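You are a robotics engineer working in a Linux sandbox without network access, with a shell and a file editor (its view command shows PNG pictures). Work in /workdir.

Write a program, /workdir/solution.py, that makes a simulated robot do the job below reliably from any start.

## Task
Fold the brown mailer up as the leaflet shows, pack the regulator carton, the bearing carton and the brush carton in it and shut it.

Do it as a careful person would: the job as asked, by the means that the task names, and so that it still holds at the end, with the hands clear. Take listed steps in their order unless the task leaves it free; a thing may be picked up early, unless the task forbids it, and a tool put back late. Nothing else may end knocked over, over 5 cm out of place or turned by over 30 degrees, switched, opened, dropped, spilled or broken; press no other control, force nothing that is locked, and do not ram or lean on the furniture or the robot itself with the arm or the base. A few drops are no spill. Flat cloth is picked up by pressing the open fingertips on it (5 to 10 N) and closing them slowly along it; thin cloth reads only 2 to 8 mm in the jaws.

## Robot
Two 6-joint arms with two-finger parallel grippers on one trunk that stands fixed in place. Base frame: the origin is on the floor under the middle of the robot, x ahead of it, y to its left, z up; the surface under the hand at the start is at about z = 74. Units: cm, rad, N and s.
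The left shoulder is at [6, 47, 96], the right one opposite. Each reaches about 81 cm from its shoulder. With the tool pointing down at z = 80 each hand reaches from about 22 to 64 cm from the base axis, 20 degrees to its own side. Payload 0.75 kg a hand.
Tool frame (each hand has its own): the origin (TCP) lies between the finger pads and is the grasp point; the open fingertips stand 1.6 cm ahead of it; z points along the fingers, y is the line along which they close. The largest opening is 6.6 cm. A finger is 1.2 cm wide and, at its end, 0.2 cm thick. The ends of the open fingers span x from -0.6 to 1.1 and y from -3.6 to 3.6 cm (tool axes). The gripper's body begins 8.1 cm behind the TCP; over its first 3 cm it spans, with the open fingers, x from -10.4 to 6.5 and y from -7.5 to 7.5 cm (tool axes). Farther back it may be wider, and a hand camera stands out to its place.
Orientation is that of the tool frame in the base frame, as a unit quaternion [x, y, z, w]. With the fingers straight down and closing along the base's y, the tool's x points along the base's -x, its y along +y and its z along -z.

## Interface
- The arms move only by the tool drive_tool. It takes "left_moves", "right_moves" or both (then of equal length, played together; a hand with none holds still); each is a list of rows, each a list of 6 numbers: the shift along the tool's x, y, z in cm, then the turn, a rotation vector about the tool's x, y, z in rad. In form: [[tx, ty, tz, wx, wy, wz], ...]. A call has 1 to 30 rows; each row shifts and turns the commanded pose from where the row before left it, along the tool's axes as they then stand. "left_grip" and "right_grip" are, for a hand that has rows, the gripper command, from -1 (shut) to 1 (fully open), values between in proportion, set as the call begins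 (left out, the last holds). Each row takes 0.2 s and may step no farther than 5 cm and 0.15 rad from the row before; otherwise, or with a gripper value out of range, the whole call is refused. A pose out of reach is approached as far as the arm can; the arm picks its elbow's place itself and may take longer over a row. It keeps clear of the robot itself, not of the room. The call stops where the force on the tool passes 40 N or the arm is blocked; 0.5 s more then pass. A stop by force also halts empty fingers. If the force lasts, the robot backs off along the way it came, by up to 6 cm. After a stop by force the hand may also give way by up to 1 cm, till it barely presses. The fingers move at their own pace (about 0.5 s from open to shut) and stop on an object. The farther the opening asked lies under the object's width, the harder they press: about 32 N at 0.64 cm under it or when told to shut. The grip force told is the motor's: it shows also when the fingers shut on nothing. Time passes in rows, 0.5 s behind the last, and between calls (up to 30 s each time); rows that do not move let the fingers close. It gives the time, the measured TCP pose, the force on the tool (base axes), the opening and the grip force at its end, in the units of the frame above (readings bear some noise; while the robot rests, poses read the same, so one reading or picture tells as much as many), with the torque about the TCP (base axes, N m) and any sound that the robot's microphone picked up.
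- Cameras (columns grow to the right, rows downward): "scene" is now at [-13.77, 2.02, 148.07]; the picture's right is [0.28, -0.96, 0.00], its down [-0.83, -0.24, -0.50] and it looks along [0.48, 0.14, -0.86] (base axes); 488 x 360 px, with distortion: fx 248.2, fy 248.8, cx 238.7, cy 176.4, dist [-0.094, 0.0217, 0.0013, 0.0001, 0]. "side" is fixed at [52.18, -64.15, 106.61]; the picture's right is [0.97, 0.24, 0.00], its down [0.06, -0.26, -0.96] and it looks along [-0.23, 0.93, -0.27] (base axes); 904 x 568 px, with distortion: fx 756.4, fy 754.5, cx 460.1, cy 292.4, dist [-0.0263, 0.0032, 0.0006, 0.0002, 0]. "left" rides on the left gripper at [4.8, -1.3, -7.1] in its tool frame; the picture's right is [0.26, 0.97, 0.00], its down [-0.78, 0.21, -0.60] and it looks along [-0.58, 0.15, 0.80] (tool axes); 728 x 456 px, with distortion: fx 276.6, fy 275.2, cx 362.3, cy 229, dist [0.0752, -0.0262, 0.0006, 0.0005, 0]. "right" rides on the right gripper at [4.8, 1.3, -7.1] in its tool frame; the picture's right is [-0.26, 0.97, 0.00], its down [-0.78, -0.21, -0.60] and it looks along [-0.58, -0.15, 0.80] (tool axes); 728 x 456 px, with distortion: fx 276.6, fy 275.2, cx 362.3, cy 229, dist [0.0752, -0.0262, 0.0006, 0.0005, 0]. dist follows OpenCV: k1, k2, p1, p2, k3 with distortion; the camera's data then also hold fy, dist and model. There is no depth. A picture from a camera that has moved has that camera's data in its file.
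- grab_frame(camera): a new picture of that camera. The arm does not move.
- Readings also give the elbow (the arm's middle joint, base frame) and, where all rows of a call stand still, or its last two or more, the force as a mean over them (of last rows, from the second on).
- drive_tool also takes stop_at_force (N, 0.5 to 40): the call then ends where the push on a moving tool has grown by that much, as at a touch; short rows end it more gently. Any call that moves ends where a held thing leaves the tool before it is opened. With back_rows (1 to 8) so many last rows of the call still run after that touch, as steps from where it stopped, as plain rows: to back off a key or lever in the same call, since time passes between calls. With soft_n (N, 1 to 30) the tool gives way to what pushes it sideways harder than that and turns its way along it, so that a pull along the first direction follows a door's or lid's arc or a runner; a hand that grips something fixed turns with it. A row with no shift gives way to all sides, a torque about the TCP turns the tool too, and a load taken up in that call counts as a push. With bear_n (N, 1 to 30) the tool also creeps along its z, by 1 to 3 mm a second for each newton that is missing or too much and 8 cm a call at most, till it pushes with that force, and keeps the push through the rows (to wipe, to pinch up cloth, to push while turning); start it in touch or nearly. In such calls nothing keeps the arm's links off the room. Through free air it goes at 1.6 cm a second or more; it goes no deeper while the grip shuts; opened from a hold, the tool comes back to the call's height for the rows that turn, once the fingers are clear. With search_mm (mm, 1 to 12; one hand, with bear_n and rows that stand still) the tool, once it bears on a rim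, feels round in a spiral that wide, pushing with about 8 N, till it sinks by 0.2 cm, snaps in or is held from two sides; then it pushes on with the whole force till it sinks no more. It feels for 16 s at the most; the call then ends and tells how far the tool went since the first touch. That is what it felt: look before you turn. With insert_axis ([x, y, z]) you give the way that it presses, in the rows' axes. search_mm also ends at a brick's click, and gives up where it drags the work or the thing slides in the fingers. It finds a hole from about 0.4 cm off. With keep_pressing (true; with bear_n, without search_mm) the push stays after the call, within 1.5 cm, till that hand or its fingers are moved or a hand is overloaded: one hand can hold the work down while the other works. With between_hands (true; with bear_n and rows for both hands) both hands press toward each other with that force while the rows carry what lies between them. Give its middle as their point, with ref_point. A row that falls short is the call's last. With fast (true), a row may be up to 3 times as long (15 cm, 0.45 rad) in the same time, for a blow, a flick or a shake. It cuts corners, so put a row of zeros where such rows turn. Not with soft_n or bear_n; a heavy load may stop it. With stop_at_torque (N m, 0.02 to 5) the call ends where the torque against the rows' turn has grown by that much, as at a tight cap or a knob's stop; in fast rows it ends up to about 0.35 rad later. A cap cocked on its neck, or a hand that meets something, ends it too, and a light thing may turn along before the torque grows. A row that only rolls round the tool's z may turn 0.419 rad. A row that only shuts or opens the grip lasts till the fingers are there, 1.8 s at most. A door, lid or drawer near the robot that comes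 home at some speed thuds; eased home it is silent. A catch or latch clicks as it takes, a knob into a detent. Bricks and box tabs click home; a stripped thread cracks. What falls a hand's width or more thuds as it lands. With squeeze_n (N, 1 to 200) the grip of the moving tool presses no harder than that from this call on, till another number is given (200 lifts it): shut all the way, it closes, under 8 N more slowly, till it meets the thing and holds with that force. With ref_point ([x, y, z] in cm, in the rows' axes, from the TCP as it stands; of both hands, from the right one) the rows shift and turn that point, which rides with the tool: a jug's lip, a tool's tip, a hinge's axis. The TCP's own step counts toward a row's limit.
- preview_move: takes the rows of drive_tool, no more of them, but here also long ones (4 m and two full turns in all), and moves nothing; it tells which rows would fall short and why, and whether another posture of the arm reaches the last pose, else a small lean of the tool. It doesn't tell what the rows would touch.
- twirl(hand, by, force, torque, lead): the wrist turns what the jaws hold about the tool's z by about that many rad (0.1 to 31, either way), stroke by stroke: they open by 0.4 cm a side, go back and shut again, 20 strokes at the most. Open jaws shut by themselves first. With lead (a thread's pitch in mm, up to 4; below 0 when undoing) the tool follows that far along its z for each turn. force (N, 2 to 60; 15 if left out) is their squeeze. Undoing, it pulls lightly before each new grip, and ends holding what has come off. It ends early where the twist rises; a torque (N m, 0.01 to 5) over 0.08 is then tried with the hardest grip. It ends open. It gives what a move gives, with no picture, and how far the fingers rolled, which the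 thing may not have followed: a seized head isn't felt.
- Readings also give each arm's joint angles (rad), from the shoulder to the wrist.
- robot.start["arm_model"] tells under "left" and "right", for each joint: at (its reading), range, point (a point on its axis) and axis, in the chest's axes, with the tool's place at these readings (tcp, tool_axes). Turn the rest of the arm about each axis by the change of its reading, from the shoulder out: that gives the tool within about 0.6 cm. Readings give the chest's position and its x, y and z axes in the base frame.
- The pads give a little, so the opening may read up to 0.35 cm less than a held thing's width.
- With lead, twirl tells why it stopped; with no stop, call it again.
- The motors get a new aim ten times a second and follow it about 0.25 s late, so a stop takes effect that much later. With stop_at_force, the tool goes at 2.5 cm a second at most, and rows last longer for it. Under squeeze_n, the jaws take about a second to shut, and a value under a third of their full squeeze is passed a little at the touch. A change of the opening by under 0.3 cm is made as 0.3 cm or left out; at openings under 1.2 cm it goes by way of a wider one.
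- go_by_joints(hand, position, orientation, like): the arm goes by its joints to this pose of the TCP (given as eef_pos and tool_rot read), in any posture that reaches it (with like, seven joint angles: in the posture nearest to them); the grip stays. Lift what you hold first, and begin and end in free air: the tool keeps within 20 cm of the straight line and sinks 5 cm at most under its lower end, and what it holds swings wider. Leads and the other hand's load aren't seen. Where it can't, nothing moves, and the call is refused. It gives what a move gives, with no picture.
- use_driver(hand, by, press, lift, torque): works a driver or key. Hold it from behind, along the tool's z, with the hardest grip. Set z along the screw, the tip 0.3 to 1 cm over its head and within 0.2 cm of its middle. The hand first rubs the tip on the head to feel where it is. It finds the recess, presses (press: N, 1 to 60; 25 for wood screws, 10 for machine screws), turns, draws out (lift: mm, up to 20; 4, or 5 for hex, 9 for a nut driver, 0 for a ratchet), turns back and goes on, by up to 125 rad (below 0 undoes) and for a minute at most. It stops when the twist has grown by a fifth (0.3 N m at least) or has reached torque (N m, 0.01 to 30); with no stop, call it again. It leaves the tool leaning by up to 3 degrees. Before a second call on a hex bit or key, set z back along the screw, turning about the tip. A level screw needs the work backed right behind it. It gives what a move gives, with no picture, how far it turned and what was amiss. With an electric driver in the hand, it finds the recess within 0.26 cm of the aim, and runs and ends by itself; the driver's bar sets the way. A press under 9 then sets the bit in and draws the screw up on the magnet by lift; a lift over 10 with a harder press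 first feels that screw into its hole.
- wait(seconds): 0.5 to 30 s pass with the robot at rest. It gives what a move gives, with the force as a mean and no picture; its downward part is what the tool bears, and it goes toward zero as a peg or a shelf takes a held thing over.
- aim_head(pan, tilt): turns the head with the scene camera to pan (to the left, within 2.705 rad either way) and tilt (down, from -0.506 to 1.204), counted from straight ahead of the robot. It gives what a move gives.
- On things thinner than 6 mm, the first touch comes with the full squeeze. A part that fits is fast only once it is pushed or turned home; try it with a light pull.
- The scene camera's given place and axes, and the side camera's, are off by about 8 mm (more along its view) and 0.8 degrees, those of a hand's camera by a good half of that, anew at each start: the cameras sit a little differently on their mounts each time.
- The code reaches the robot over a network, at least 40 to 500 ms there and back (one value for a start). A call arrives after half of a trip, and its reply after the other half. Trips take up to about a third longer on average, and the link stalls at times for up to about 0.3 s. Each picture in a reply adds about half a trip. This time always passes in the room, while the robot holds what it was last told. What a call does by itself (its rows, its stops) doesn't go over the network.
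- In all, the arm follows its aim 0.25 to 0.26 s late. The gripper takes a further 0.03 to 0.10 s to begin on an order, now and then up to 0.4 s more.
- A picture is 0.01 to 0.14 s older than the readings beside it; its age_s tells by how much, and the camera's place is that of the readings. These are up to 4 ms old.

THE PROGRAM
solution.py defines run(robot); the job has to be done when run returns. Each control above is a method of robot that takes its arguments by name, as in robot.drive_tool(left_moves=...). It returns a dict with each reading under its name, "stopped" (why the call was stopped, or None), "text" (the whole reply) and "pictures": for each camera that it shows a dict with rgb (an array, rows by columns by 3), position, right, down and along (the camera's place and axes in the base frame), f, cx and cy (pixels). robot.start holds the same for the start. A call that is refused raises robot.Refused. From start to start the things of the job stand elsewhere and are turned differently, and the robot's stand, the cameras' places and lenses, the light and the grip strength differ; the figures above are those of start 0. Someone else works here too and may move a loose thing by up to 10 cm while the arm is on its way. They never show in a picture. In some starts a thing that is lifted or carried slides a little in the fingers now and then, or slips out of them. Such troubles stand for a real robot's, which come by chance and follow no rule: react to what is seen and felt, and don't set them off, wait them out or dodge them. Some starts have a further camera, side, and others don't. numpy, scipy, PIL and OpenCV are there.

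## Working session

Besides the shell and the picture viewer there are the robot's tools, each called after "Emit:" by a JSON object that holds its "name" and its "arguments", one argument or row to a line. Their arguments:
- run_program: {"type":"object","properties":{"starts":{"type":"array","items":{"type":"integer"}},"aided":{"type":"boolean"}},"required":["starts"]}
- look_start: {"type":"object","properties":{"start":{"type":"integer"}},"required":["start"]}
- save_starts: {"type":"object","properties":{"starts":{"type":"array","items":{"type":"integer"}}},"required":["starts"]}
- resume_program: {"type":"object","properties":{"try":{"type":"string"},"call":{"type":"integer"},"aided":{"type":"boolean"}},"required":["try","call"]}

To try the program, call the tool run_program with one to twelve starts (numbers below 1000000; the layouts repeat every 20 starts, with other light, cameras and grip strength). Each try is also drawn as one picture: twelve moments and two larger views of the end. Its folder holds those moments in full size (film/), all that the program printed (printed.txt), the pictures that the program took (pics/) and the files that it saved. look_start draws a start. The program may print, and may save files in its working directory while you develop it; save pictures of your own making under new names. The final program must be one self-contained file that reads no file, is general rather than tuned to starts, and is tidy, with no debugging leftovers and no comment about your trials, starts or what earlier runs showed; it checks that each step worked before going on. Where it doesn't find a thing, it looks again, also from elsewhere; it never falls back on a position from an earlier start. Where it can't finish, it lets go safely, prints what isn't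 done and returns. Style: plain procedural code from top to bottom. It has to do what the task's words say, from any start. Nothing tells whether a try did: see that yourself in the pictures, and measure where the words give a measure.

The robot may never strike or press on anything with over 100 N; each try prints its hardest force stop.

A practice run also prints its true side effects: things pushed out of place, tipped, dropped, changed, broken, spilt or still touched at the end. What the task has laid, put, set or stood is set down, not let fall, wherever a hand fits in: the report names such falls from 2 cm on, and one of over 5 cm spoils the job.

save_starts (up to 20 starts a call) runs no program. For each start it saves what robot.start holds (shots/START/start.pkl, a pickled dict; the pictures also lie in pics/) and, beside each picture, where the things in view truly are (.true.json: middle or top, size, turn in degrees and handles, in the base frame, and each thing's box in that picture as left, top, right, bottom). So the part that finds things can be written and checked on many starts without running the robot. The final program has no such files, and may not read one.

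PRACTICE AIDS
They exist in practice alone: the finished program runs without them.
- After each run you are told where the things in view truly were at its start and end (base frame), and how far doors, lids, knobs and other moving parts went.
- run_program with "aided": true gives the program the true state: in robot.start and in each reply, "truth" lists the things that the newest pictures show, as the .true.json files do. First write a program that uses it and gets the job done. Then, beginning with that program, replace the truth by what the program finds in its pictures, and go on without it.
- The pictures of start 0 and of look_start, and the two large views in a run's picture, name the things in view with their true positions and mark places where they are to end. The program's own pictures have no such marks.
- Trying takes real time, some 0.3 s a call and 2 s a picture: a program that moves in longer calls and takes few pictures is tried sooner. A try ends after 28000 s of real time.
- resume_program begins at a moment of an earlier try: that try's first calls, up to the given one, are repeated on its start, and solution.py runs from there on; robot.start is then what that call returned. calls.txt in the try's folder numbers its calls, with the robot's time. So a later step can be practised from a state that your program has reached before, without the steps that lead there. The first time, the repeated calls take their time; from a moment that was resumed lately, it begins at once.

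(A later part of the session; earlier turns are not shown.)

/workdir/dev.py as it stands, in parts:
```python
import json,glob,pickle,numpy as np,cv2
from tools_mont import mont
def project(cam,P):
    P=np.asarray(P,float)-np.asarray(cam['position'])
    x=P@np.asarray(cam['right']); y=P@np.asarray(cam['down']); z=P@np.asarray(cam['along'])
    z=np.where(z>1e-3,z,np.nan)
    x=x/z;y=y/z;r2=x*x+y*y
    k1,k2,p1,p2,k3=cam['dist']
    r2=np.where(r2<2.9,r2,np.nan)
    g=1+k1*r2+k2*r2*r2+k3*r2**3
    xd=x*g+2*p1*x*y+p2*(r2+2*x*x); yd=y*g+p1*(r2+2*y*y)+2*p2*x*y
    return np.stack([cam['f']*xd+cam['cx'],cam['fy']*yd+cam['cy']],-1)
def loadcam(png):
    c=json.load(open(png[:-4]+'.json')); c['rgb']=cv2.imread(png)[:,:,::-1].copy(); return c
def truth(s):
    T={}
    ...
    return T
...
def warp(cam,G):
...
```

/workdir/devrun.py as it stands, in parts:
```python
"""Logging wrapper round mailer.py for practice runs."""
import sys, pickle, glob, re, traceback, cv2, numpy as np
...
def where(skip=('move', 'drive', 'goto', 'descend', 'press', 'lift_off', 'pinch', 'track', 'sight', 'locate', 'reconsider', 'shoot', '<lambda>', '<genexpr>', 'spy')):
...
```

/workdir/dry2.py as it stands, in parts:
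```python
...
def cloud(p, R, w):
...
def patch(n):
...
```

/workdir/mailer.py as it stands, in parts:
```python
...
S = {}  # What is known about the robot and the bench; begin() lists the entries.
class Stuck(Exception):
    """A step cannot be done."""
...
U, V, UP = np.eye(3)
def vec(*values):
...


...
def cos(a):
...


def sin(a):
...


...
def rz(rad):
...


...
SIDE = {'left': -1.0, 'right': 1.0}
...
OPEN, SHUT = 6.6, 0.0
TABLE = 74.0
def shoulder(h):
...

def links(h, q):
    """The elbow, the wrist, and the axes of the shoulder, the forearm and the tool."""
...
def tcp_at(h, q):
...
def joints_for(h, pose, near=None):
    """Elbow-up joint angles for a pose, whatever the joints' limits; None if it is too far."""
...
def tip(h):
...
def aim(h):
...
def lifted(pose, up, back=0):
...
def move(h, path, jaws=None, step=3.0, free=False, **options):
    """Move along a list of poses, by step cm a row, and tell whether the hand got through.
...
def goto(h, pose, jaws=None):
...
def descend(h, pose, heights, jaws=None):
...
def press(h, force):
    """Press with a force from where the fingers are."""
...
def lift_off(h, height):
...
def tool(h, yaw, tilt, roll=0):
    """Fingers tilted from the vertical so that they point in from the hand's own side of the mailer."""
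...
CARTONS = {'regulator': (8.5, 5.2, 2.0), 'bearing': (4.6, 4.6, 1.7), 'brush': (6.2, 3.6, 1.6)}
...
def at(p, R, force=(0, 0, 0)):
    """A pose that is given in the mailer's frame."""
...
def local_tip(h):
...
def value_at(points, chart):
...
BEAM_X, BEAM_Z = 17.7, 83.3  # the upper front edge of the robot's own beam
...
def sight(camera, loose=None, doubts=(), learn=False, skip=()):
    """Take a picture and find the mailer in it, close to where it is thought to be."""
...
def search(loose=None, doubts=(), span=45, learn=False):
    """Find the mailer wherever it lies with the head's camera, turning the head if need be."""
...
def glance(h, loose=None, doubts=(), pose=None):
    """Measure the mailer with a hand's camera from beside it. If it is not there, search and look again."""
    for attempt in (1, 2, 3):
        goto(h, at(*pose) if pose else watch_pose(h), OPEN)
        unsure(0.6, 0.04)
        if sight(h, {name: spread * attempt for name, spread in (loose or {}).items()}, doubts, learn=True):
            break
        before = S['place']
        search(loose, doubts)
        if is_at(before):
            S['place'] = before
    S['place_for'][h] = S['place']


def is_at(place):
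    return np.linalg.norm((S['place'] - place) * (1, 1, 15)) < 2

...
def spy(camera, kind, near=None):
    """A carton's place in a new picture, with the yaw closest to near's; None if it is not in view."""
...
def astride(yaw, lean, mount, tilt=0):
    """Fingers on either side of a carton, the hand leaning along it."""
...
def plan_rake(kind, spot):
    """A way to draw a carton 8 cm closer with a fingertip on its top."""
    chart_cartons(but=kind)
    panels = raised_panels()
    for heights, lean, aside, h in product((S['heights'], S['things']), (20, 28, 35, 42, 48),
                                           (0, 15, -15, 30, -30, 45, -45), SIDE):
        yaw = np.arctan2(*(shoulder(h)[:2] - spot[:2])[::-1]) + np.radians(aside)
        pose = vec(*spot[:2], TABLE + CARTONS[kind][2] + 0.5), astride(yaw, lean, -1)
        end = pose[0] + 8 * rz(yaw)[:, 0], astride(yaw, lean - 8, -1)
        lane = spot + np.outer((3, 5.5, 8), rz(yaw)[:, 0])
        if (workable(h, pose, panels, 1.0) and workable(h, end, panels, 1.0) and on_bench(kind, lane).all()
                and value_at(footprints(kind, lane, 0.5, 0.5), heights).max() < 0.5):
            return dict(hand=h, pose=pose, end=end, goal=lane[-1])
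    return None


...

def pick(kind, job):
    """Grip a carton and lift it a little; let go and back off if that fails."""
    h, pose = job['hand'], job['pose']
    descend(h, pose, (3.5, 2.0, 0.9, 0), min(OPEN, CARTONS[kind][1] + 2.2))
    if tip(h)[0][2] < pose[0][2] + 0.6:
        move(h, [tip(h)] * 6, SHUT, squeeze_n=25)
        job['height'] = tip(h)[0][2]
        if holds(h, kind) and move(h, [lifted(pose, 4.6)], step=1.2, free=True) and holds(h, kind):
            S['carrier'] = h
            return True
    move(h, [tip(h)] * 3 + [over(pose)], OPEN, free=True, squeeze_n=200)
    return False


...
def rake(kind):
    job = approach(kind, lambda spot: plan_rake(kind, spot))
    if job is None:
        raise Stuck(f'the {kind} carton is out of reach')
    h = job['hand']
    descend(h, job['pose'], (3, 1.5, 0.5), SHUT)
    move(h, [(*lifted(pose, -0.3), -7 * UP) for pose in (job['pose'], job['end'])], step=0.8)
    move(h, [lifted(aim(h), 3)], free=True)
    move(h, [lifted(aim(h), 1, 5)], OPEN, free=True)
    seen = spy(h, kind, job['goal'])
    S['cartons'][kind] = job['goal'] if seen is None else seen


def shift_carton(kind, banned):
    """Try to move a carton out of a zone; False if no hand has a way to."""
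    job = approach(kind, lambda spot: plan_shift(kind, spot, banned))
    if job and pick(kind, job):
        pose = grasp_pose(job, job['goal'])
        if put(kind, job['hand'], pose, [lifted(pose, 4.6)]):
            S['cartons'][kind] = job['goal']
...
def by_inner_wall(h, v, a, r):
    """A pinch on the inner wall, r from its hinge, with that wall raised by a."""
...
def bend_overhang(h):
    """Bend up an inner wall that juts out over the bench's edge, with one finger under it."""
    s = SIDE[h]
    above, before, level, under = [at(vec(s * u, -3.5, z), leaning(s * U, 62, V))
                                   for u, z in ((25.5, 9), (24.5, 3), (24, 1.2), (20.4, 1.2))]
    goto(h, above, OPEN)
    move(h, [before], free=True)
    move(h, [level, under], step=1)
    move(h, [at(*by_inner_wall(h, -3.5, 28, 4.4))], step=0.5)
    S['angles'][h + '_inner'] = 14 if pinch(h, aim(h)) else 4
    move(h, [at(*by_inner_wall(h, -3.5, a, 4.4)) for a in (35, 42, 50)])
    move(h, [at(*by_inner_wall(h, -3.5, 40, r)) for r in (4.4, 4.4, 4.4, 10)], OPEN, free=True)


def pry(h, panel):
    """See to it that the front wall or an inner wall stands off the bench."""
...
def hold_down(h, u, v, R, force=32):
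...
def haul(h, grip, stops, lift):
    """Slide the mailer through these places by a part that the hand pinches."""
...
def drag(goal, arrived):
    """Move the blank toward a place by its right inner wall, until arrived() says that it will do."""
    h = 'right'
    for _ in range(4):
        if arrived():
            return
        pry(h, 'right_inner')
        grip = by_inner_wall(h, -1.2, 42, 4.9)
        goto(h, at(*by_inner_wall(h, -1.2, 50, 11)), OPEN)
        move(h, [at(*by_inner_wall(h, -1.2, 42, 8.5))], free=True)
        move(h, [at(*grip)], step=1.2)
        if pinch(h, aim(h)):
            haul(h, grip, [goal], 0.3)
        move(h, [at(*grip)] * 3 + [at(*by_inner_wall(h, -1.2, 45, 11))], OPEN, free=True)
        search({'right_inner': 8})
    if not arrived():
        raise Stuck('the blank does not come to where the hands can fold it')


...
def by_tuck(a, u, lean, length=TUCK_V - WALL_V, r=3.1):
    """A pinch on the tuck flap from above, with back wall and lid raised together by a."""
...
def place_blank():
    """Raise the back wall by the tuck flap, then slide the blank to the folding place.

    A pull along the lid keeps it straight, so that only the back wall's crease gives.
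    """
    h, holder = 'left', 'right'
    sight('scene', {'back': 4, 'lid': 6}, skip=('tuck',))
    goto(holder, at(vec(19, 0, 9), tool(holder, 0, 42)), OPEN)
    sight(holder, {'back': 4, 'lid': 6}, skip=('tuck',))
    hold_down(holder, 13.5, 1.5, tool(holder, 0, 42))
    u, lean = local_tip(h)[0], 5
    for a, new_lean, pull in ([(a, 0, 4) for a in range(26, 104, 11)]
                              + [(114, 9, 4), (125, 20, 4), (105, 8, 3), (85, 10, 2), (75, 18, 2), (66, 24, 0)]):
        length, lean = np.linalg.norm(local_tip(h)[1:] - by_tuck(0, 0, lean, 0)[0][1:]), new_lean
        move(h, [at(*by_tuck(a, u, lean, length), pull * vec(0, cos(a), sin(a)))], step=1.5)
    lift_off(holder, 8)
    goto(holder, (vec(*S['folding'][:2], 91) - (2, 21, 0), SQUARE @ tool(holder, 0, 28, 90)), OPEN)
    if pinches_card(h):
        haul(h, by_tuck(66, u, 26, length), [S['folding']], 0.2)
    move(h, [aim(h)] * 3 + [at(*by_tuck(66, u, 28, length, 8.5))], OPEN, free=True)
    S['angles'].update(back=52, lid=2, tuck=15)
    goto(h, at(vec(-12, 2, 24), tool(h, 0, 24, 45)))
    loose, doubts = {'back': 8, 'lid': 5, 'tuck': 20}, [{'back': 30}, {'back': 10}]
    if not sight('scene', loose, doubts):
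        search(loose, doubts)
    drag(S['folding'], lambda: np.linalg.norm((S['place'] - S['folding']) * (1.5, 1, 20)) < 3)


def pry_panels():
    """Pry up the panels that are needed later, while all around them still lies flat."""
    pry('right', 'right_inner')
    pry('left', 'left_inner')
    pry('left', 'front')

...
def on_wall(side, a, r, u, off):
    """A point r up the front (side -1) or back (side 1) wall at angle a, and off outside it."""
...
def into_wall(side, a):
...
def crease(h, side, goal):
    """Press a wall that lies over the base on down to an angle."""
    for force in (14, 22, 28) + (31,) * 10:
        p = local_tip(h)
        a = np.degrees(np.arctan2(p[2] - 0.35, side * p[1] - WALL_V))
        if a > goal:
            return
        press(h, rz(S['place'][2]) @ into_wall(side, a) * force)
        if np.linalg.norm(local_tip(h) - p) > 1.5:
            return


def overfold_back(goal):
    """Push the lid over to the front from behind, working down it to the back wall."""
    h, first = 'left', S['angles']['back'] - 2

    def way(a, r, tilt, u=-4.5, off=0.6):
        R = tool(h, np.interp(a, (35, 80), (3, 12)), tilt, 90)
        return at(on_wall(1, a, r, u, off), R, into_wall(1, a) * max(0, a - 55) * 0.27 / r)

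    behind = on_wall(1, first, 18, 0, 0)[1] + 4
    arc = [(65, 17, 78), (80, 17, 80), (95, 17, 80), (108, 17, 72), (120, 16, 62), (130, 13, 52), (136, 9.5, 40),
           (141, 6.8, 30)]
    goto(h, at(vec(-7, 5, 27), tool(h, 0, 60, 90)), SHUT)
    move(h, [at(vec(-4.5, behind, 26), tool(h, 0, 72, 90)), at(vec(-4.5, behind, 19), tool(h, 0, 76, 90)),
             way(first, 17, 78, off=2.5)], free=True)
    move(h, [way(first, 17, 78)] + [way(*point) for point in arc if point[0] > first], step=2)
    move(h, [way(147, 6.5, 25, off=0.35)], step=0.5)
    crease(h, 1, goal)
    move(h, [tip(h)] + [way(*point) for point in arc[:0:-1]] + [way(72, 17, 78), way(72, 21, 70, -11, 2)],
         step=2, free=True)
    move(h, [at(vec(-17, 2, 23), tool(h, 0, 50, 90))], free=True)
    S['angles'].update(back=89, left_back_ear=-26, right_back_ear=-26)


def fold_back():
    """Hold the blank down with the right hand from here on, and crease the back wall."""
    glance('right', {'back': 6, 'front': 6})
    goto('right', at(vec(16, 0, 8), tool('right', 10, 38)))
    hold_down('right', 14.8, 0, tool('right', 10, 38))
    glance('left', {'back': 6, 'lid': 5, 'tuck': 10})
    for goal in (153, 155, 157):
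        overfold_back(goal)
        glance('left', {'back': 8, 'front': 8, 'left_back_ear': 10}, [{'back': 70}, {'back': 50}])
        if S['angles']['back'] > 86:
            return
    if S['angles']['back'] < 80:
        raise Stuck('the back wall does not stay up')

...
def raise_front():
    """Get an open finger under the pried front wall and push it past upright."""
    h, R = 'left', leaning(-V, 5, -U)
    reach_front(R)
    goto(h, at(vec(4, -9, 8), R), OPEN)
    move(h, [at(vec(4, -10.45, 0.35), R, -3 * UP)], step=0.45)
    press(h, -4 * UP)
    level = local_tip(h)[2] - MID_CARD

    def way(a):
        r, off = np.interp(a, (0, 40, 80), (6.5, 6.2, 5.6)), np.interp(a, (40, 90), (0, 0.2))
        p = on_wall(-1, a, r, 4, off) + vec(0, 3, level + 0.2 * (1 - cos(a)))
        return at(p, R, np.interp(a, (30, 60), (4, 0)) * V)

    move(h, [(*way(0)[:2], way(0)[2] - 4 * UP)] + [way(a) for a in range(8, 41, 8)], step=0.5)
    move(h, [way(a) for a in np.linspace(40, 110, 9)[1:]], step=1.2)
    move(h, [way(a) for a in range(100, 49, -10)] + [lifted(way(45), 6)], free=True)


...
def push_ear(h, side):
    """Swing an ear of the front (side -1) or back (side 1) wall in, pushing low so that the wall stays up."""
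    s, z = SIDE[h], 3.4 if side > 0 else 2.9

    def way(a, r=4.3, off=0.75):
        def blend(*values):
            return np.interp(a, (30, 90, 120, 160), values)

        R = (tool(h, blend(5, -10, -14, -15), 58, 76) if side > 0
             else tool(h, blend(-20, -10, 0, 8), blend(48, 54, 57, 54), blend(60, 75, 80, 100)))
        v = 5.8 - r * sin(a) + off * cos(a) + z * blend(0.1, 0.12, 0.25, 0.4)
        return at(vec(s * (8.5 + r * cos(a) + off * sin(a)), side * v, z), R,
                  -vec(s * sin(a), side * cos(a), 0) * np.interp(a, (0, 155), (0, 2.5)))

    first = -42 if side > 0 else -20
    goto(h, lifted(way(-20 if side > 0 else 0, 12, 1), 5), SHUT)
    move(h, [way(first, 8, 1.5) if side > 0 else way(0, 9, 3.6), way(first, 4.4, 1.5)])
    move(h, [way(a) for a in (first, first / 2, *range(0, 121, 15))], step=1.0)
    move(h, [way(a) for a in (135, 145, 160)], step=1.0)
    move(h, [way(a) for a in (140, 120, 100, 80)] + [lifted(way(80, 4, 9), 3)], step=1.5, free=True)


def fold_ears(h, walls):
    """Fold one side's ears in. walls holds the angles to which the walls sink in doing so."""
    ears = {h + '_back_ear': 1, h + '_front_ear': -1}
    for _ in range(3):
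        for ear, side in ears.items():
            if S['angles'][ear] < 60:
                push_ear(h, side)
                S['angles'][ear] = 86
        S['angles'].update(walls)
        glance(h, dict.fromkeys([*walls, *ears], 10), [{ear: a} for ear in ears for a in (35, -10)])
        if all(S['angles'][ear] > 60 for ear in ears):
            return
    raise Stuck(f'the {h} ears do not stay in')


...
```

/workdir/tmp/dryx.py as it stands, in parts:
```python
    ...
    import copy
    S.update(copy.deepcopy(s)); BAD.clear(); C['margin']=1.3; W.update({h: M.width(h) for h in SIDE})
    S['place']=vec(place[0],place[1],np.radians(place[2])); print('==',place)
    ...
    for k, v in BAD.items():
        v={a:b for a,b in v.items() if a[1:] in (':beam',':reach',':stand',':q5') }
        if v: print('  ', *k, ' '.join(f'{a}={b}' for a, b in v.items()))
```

```bash
cd /workdir; cp mailer.py old/mailer_069.py; python - <<'E'
s=open('mailer.py').read()
def rep(a,b,n=1):
    global s
    assert s.count(a)==n,(a,s.count(a)); s=s.replace(a,b)
# glance
rep("""        if is_at(before):
            S['place'] = before
    S['place_for'][h] = S['place']
""","""        if is_at(before):
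            S['place'] = before
    else:
        if not sight('scene', loose, doubts):
            raise Stuck('the mailer does not look as it should')
    S['place_for'][h] = S['place']
""")
# rake and pick
rep("""    for heights, lean, aside, h in product((S['heights'], S['things']), (20, 28, 35, 42, 48),
                                           (0, 15, -15, 30, -30, 45, -45), SIDE):
        yaw = np.arctan2(*(shoulder(h)[:2] - spot[:2])[::-1]) + np.radians(aside)
        pose = vec(*spot[:2], TABLE + CARTONS[kind][2] + 0.5), astride(yaw, lean, -1)
""","""    for heights, beyond, lean, aside, h in product((S['heights'], S['things']), (0.9, 0.2), (20, 28, 35, 42, 48),
                                                   (0, 15, -15, 30, -30, 45, -45), SIDE):
        yaw = np.arctan2(*(shoulder(h)[:2] - spot[:2])[::-1]) + np.radians(aside)
        pose = vec(*spot[:2], TABLE + CARTONS[kind][2] + 0.3) - beyond * rz(yaw)[:, 0], astride(yaw, lean, -1)
""")
rep("""def pick(kind, job):
    \"\"\"Grip a carton and lift it a little; let go and back off if that fails.\"\"\"
    h, pose = job['hand'], job['pose']
    descend(h, pose, (3.5, 2.0, 0.9, 0), min(OPEN, CARTONS[kind][1] + 2.2))
    if tip(h)[0][2] < pose[0][2] + 0.6:
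""","""def lower_onto(kind, job, jaws):
    \"\"\"Lower the fingers to a job's pose, unless a last look shows that the carton lies elsewhere.\"\"\"
    h, spot = job['hand'], S['cartons'][kind]
    descend(h, job['pose'], (3.5, 2.0), jaws)
    seen = spy(h, kind, spot)
    if seen is not None and np.linalg.norm((seen - spot) * (1, 1, 3)) > 1.4:
        S['cartons'][kind] = seen
        return False
    descend(h, job['pose'], (0.9, 0))
    return tip(h)[0][2] < job['pose'][0][2] + 0.6


def pick(kind, job):
    \"\"\"Grip a carton and lift it a little; let go and back off if that fails.\"\"\"
    h, pose = job['hand'], job['pose']
    if lower_onto(kind, job, min(OPEN, CARTONS[kind][1] + 2.2)):
""")
rep("""    h = job['hand']
    descend(h, job['pose'], (3, 1.5, 0.5), SHUT)
    move(h, [(*lifted(pose, -0.3), -7 * UP) for pose in (job['pose'], job['end'])], step=0.8)
    move(h, [lifted(aim(h), 3)], free=True)
    move(h, [lifted(aim(h), 1, 5)], OPEN, free=True)
    seen = spy(h, kind, job['goal'])
    S['cartons'][kind] = job['goal'] if seen is None else seen
""","""    h = job['hand']
    lower_onto(kind, job, SHUT)
    if tip(h)[0][2] < job['pose'][0][2] + 1.2:
        move(h, [(*lifted(job['pose'], -0.3), -6 * UP)] * 2, step=0.4)
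        press(h, -9 * UP)
        level = tip(h)[0][2] - job['pose'][0][2]
        if level > -0.9:
            move(h, [(*lifted(job['end'], level), -7 * UP)], step=0.8)
            S['cartons'][kind] = job['goal']
    lift_off(h, 3)
    move(h, [lifted(aim(h), 1, 5)], OPEN, free=True)
    seen = spy(h, kind, S['cartons'][kind])
    if seen is not None:
        S['cartons'][kind] = seen
""")
# overhang, drag
rep("""    move(h, [at(*by_inner_wall(h, -3.5, a, 4.4)) for a in (35, 42, 50)])
    move(h, [at(*by_inner_wall(h, -3.5, 40, r)) for r in (4.4, 4.4, 4.4, 10)], OPEN, free=True)
""","""    move(h, [at(*by_inner_wall(h, -3.5, a, 4.4)) for a in (35, 42, 50, 50, 42, 35, 28)])
    move(h, [at(*by_inner_wall(h, -3.5, 28, r)) for r in (4.4, 4.4, 4.4, 10)]
         + [at(*by_inner_wall(h, -3.5, 40, 11))], OPEN, free=True)
""")
rep("""        move(h, [at(*grip)] * 3 + [at(*by_inner_wall(h, -1.2, 45, 11))], OPEN, free=True)
        search({'right_inner': 8})
    if not arrived():
        raise Stuck('the blank does not come to where the hands can fold it')
""","""        move(h, [at(*by_inner_wall(h, -1.2, 35, 4.9))] * 2)
        move(h, [aim(h)] * 3 + [at(*by_inner_wall(h, -1.2, 42, 11))], 4, free=True)
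        search({'right_inner': 8})
    if not arrived() and not is_at(goal):
        raise Stuck('the blank does not come to where the hands can fold it')
""")
rep("""        haul(h, by_tuck(66, u, 26, length), [S['folding']], 0.2)
""","""        haul(h, by_tuck(66, u, 26, length), [S['folding'] + (0.6, 0, 0)], 0.2)  # the lid gives a little
""")
rep("""    drag(S['folding'], lambda: np.linalg.norm((S['place'] - S['folding']) * (1.5, 1, 20)) < 3)


def pry_panels():
    \"\"\"Pry up the panels that are needed later, while all around them still lies flat.\"\"\"
    pry('right', 'right_inner')
    pry('left', 'left_inner')
""","""    drag(S['folding'], room_all_round)


def room_all_round():
    \"\"\"Whether the blank lies at the folding place, with room for a gripper between it and the robot's beam.\"\"\"
    off = S['place'] - S['folding']
    return np.linalg.norm(off * (1.5, 1, 20)) < 3 and S['place'][0] - 25 * abs(off[2]) > BEAM_X + 19


def hold_flat(h, u):
    \"\"\"Hold the blank down by the side wall on the hand's own side.\"\"\"
    glance(h, {'back': 6, 'lid': 3, 'tuck': 10})
    goto(h, at(vec(u + SIDE[h], 0, 8), tool(h, 10, 38)))
    hold_down(h, u, 0, tool(h, 10, 38))


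def pry_panels():
    \"\"\"Pry up the panels that are needed later, while all around them still lies flat.

    The right hand then goes on holding the blank down until the left ears are in.
    \"\"\"
    hold_flat('left', -13)
    pry('right', 'right_inner')
    hold_flat('right', 14.8)
    lift_off('left', 8)
    pry('left', 'left_inner')
""")
# crease
rep("""    \"\"\"Press a wall that lies over the base on down to an angle.\"\"\"
""","""    \"\"\"Press a wall that lies over the base on down to an angle, and tell whether it got there.\"\"\"
""")
rep("""        if a > goal:
            return
        press(h, rz(S['place'][2]) @ into_wall(side, a) * force)
        if np.linalg.norm(local_tip(h) - p) > 1.5:
            return
""","""        if a > goal:
            break
        press(h, rz(S['place'][2]) @ into_wall(side, a) * force)
        if np.linalg.norm(local_tip(h) - p) > 1.5:
            break
    return a > goal - 2
""")
rep("""    crease(h, 1, goal)
""","""    creased = crease(h, 1, goal)
""")
rep("""    S['angles'].update(back=89, left_back_ear=-26, right_back_ear=-26)


def fold_back():
    \"\"\"Hold the blank down with the right hand from here on, and crease the back wall.\"\"\"
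    glance('right', {'back': 6, 'front': 6})
    goto('right', at(vec(16, 0, 8), tool('right', 10, 38)))
    hold_down('right', 14.8, 0, tool('right', 10, 38))
    glance('left', {'back': 6, 'lid': 5, 'tuck': 10})
    for goal in (153, 155, 157):
        overfold_back(goal)
        glance('left', {'back': 8, 'front': 8, 'left_back_ear': 10}, [{'back': 70}, {'back': 50}])
        if S['angles']['back'] > 86:
            return
    if S['angles']['back'] < 80:
""","""    S['angles'].update(back=86, left_back_ear=-26, right_back_ear=-26)
    return creased


def fold_back():
    for goal in (155, 156, 157):
        creased = overfold_back(goal)
        glance('left', {'back': 10, 'front': 8, 'left_back_ear': 10}, [{'back': 70}, {'back': 50}])
        if S['angles']['back'] > (75 if creased else 88):
            return
    if S['angles']['back'] < 78:
""")
rep("vec(4, -10.45, 0.35)","vec(4, -10.15, 0.35)")
rep("""    \"\"\"Swing an ear of the front (side -1) or back (side 1) wall in, pushing low so that the wall stays up.\"\"\"
""","""    \"\"\"Swing an ear of the front (side -1) or back (side 1) wall in, and tell whether the finger got round.

    The finger pushes low, so that the wall stays up.
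    \"\"\"
""")
rep("""            return np.interp(a, (30, 90, 120, 160), values)

        R = (tool(h, blend(5, -10, -14, -15), 58, 76) if side > 0
             else tool(h, blend(-20, -10, 0, 8), blend(48, 54, 57, 54), blend(60, 75, 80, 100)))
        v = 5.8 - r * sin(a) + off * cos(a) + z * blend(0.1, 0.12, 0.25, 0.4)
""","""            return np.interp(a, (-20, 30, 90, 120, 160), values)

        R = (tool(h, blend(-2, 5, -10, -14, -15), blend(52, 58, 58, 58, 58), 76) if side > 0 else
             tool(h, blend(-13, -20, -10, 0, 8), blend(44, 48, 54, 57, 54), blend(50, 60, 75, 80, 100)))
        v = 5.8 - r * sin(a) + off * cos(a) + z * blend(0.1, 0.1, 0.12, 0.25, 0.4)
""")
rep("""    goto(h, lifted(way(-20 if side > 0 else 0, 12, 1), 5), SHUT)
    move(h, [way(first, 8, 1.5) if side > 0 else way(0, 9, 3.6), way(first, 4.4, 1.5)])
    move(h, [way(a) for a in (first, first / 2, *range(0, 121, 15))], step=1.0)
    move(h, [way(a) for a in (135, 145, 160)], step=1.0)
    move(h, [way(a) for a in (140, 120, 100, 80)] + [lifted(way(80, 4, 9), 3)], step=1.5, free=True)
""","""    above = lifted(way(-20, 10.5, 1), 5)
    goto(h, above if side > 0 else lifted(way(-20, 11.5, -3), 5), SHUT)
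    if not move(h, [way(first, 7.5, 1.5) if side > 0 else way(first, 9, 0), way(first, 4.4, 1.5)]):
        lift_off(h, 6)
        return False
    done = (move(h, [way(a) for a in (first, first / 2, *range(0, 121, 15))], step=1.0)
            and move(h, [way(a) for a in (135, 145, 160)], step=1.0))
    move(h, [way(a) for a in (140, 120, 100, 80)] + [lifted(way(80, 4, 9), 3)], step=1.5, free=True)
    return done
""")
rep("""    above = lifted(way(-20, 10.5, 1), 5)
    goto(h, above if side > 0 else lifted(way(-20, 11.5, -3), 5), SHUT)
""","""    goto(h, lifted(way(-20, 11, 1 if side > 0 else -3), 5), SHUT)
""")
rep("""            if S['angles'][ear] < 60:
                push_ear(h, side)
                S['angles'][ear] = 86
""","""            if S['angles'][ear] < 60 and push_ear(h, side):
                S['angles'][ear] = 86
""")
open('mailer.py','w').write(s)
E
awk 'length>120' mailer.py; sed -i "s/v={a:b for a,b in v.items() if a\[1:\] in (':beam',':reach',':stand',':q5') }/v={a:b for a,b in v.items() if a[1:] in (':beam',':reach',':stand',':q5') or b<0.4 }/; s/C\['margin'\]=1.3/C['margin']=1.9/" tmp/dryx.py; python tmp/dryx.py 8 runs/069_start8/mk_04.pkl "[(37,7.5,-90),(39.5,7.5,-90)]"
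```

```text
== (37, 7.5, -90)
   4 rock<pry l:beam=1.7
   4 straddle<rock l:beam=1.6
   4 press<straddle l:beam=1.6
   5 overfold_back<fold_back l:stand=-0.9
   6 raise_front<fold_front l:beam=0.8
   6 press<raise_front l:beam=0.8
   6 overfold_front<fold_front l:beam=1.5
   7 goto<push_ear l:stand=1.0
   7 push_ear<fold_ears l:stand=0.8 l:beam=1.6
   8 push_ear<fold_ears r:q5=1.8 r:beam=1.6
== (39.5, 7.5, -90)
   5 overfold_back<fold_back l:stand=-2.8
   6 overfold_front<fold_front l:beam=1.5
   7 goto<push_ear l:stand=-0.9
   7 push_ear<fold_ears l:stand=-0.9
   8 push_ear<fold_ears r:q5=1.8
```

```bash
cd /workdir; cat > tmp/sc.py <<'E'
import sys, pickle, numpy as np
sys.path.insert(0,'/workdir')
import dry2, mailer as M
from dry2 import *
from mailer import *
patch(1); s,_=pickle.load(open('runs/069_start8/mk_04.pkl','rb')); S.update(s); S['place']=vec(39.5,7.5,-np.pi/2)
def marg(h,pose,w=0):
    q=joints_for(h,pose); F,B=cloud(*tcp_at(h,q),w); A=np.vstack([F,B])
    e,wr=links(h,q)[:2]
    ring = np.array([(3.2*np.cos(t), 3.2*np.sin(t), -1) for t in np.arange(0, 6.2, 0.8)] + [(0, 0, -3.4)]); Q = np.vstack([A[::5], (np.linspace(wr, e, 9)[:, None] + ring).reshape(-1, 3)]); H = value_at(Q, S['heights'])
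    m=np.where(H>3,(Q[:, 2] - 74 - H)/2.4+1.6,9); i=m.argmin()
    return f"stand {m[i]:.1f} at {Q[i].round(0)} tool {((Q[i]-pose[0])@pose[1]).round(1)} wrist {wr.round(0)} far {np.linalg.norm(wr-shoulder(h)):.1f} q5 {q[4]:.2f}"
h='left'; first=47; behind = on_wall(1, first, 18, 0, 0)[1] + 4
for yaw in (0,-8,-15):
  print(yaw)
  print(marg(h,at(vec(-4.5, behind, 26), tool(h, yaw, 72, 90))))
  print(marg(h,at(vec(-4.5, behind, 19), tool(h, yaw, 76, 90))))
  print(marg(h,at(on_wall(1,first,17,-4.5,2.5), tool(h, yaw+5, 78, 90))))
  print(marg(h,at(on_wall(1,first,17,-4.5,0.6), tool(h, yaw+5, 78, 90))))
E
python tmp/sc.py;  awk '/MARK 5 /,/MARK 6 /' runs/069_start8/log.txt | cut -c1-200 | head -16
```

```text
0
stand 6.2 at [ 63.  35. 104.] tool [  3.    2.  -23.6] wrist [ 61.  33. 107.] far 58.3 q5 1.30
stand 2.5 at [63. 36. 96.] tool [  3.    2.  -23.6] wrist [61. 33. 98.] far 57.2 q5 1.27
stand -0.7 at [63. 35. 87.] tool [  3.    2.  -23.6] wrist [60. 33. 89.] far 56.6 q5 1.33
stand 1.0 at [61. 35. 88.] tool [  3.    2.  -23.6] wrist [59. 33. 91.] far 55.1 q5 1.32
-8
stand 8.2 at [ 67.  24. 100.] tool [  3.5   7.5 -10.2] wrist [ 59.  32. 107.] far 55.6 q5 1.12
stand 4.8 at [60. 36. 96.] tool [  3.    2.  -23.6] wrist [59. 33. 98.] far 54.5 q5 1.11
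stand 1.5 at [59. 36. 87.] tool [  3.    2.  -23.6] wrist [57. 33. 89.] far 53.7 q5 1.19
stand 3.0 at [58. 36. 88.] tool [  3.    2.  -23.6] wrist [56. 33. 91.] far 52.3 q5 1.19
-15
stand 8.9 at [ 66.  24. 100.] tool [  3.5   7.5 -10.2] wrist [ 56.  32. 107.] far 53.4 q5 0.96
stand 5.7 at [66. 24. 92.] tool [  3.5   7.5 -10.2] wrist [56. 32. 98.] far 52.2 q5 0.98
stand 3.7 at [63. 25. 84.] tool [  3.5   6.8 -11.5] wrist [55. 33. 89.] far 51.4 q5 1.09
stand 5.1 at [55. 36. 88.] tool [  3.    2.  -23.6] wrist [54. 33. 91.] far 49.9 q5 1.08
MARK 5 pry up its side and front panels | call 192 t 365.8 @38.1,7.5,74.1 -91/0 fw=19 bw=50 riw=14 tf=12 liw=14 
193 glance:851 r [21. -2.6 15.4] e [-0. -0.1 0.4] F [-2 0 -1] w 6.59 
 view 29 glance:853 right wrong=1.0 [38.17 7.66 -90.83] back=48.8 front=17.4 err [0.07 0.16 0.17] 
195 fold_back:1499 r [15.8 0.5 8.] e [-0.2 0.5 0.] F [2 -2 1] w 6.59 
196 hold_down:1315 r [14.8 0.1 1.2] e [-0. 0.1 0.] F [3 -2 2] w 0.0 
197 hold_down:1316 r [14.9 0. 0.3] e [0.1 0. -0.2] F [7 -6 13] w 0.0 
198 hold_down:1317 r [14.9 0. 0.2] e [0. 0. -0.] F [-4 0 30] w 0.0 
199 glance:851 l [-20.9 -2.9 15.2] e [0.1 -0.4 0.2] F [0 0 0] w 6.59 
 view 30 glance:853 left wrong=0.3 [38.12 7.42 -90.87] back=50.0 lid=0.3 tuck=15.0 err [0.02 -0.08 0.13] 
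201 overfold_back:1484 l [-7.1 5.5 26.9] e [-0.1 0.5 -0.1] F [-1 -4 0] w 0.0 
202 overfold_back:1485 l [-4.6 18.8 10.6] e [-0.1 -0.1 -0.5] F [-2 -6 2] w 0.0 
203 overfold_back:1487 l [-4.4 1.1 5.1] e [0.1 0.4 0.2] F [0 0 4] w 0.0 bw=137 lbe=-2 rbe=-3 
204 overfold_back:1488 l [-4.5 1.3 4.5] e [0. 0.9 0.5] F [-3 -2 11] w 0.0 bw=139 lbe=-5 rbe=-5 
205 crease:1468 l [-4.5 1.1 4.3] e [-0. -0.2 -0.2] F [2 8 4] w 0.0 lbe=-8 rbe=-8 
206 crease:1468 l [-4.5 0.9 4.1] e [-0. -0.2 -0.2] F [-1 10 14] w 0.0 bw=144 lbe=-12 rbe=-12 
207 crease:1468 l [-4.5 0.7 3.9] e [0. -0.2 -0.2] F [3 15 16] w 0.0 bw=146 lbe=-19 rbe=-19 
```

```bash
cd /workdir; python - <<'E'
s=open('mailer.py').read()
def rep(a,b,n=1):
    global s
    assert s.count(a)==n,(a,s.count(a)); s=s.replace(a,b)
rep("np.interp(a, (35, 80), (3, 12))","np.interp(a, (48, 80), (-1, 12))")
rep("tool(h, 0, 72, 90)), at(vec(-4.5, behind, 19), tool(h, 0, 76, 90)),","tool(h, -3, 72, 90)), at(vec(-4.5, behind, 19), tool(h, -3, 76, 90)),")
open('mailer.py','w').write(s)
E
python tmp/dryx.py 8 runs/069_start8/mk_04.pkl "[(39.5,7.5,-90)]"; for n in 0 3 5 6; do echo "== $n"; python dry2.py $n > tmp/d$n.txt & done; wait; cat tmp/d0.txt; tail -n 2 tmp/d[356].txt; grep FAILED tmp/d?.txt
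```

```text
== (39.5, 7.5, -90)
   5 overfold_back<fold_back l:stand=-1.1
   6 overfold_front<fold_front l:beam=1.5
   7 goto<push_ear l:stand=-0.9
   7 push_ear<fold_ears l:stand=-0.9
   8 push_ear<fold_ears r:q5=1.8
== 0
== 3
== 5
== 6
   2 straddle<rock l:stand=0.2
   2 press<straddle l:stand=0.2
   2 rock<take_flat_tuck l:stand=0.3
   2 descend<scoop l:stand=0.0
   3 place_blank l:hands=0.4
   5 overfold_back<fold_back l:stand=-0.6
   7 goto<push_ear l:stand=-0.1
   7 push_ear<fold_ears l:stand=-0.3 l:table=0.4
   8 push_ear<fold_ears r:table=0.4
   12 travel<approach rf:right_wing=0.3
   12 put<pack rb:tuck=-0.1
   12 pack<<lambda> rb:tuck=-0.1
   13 put<pack lb:tuck=0.1
   13 pack<<lambda> lb:tuck=0.1
   14 travel<put lb:lid=0.3 lb:tuck=-0.1 lf:left_wing=0.0
   14 put<pack lb:tuck=0.1
   14 pack<<lambda> lb:tuck=0.1
   17 dip_lid<shut_lid r:table=-0.1
time 1127 calls 454 pics 61
==> tmp/d3.txt <==
   17 dip_lid<shut_lid r:table=-0.1
time 1088 calls 428 pics 56

==> tmp/d5.txt <==
   17 dip_lid<shut_lid r:table=-0.1
time 1112 calls 442 pics 58

==> tmp/d6.txt <==
   17 dip_lid<shut_lid r:table=-0.1
time 1150 calls 459 pics 60
```

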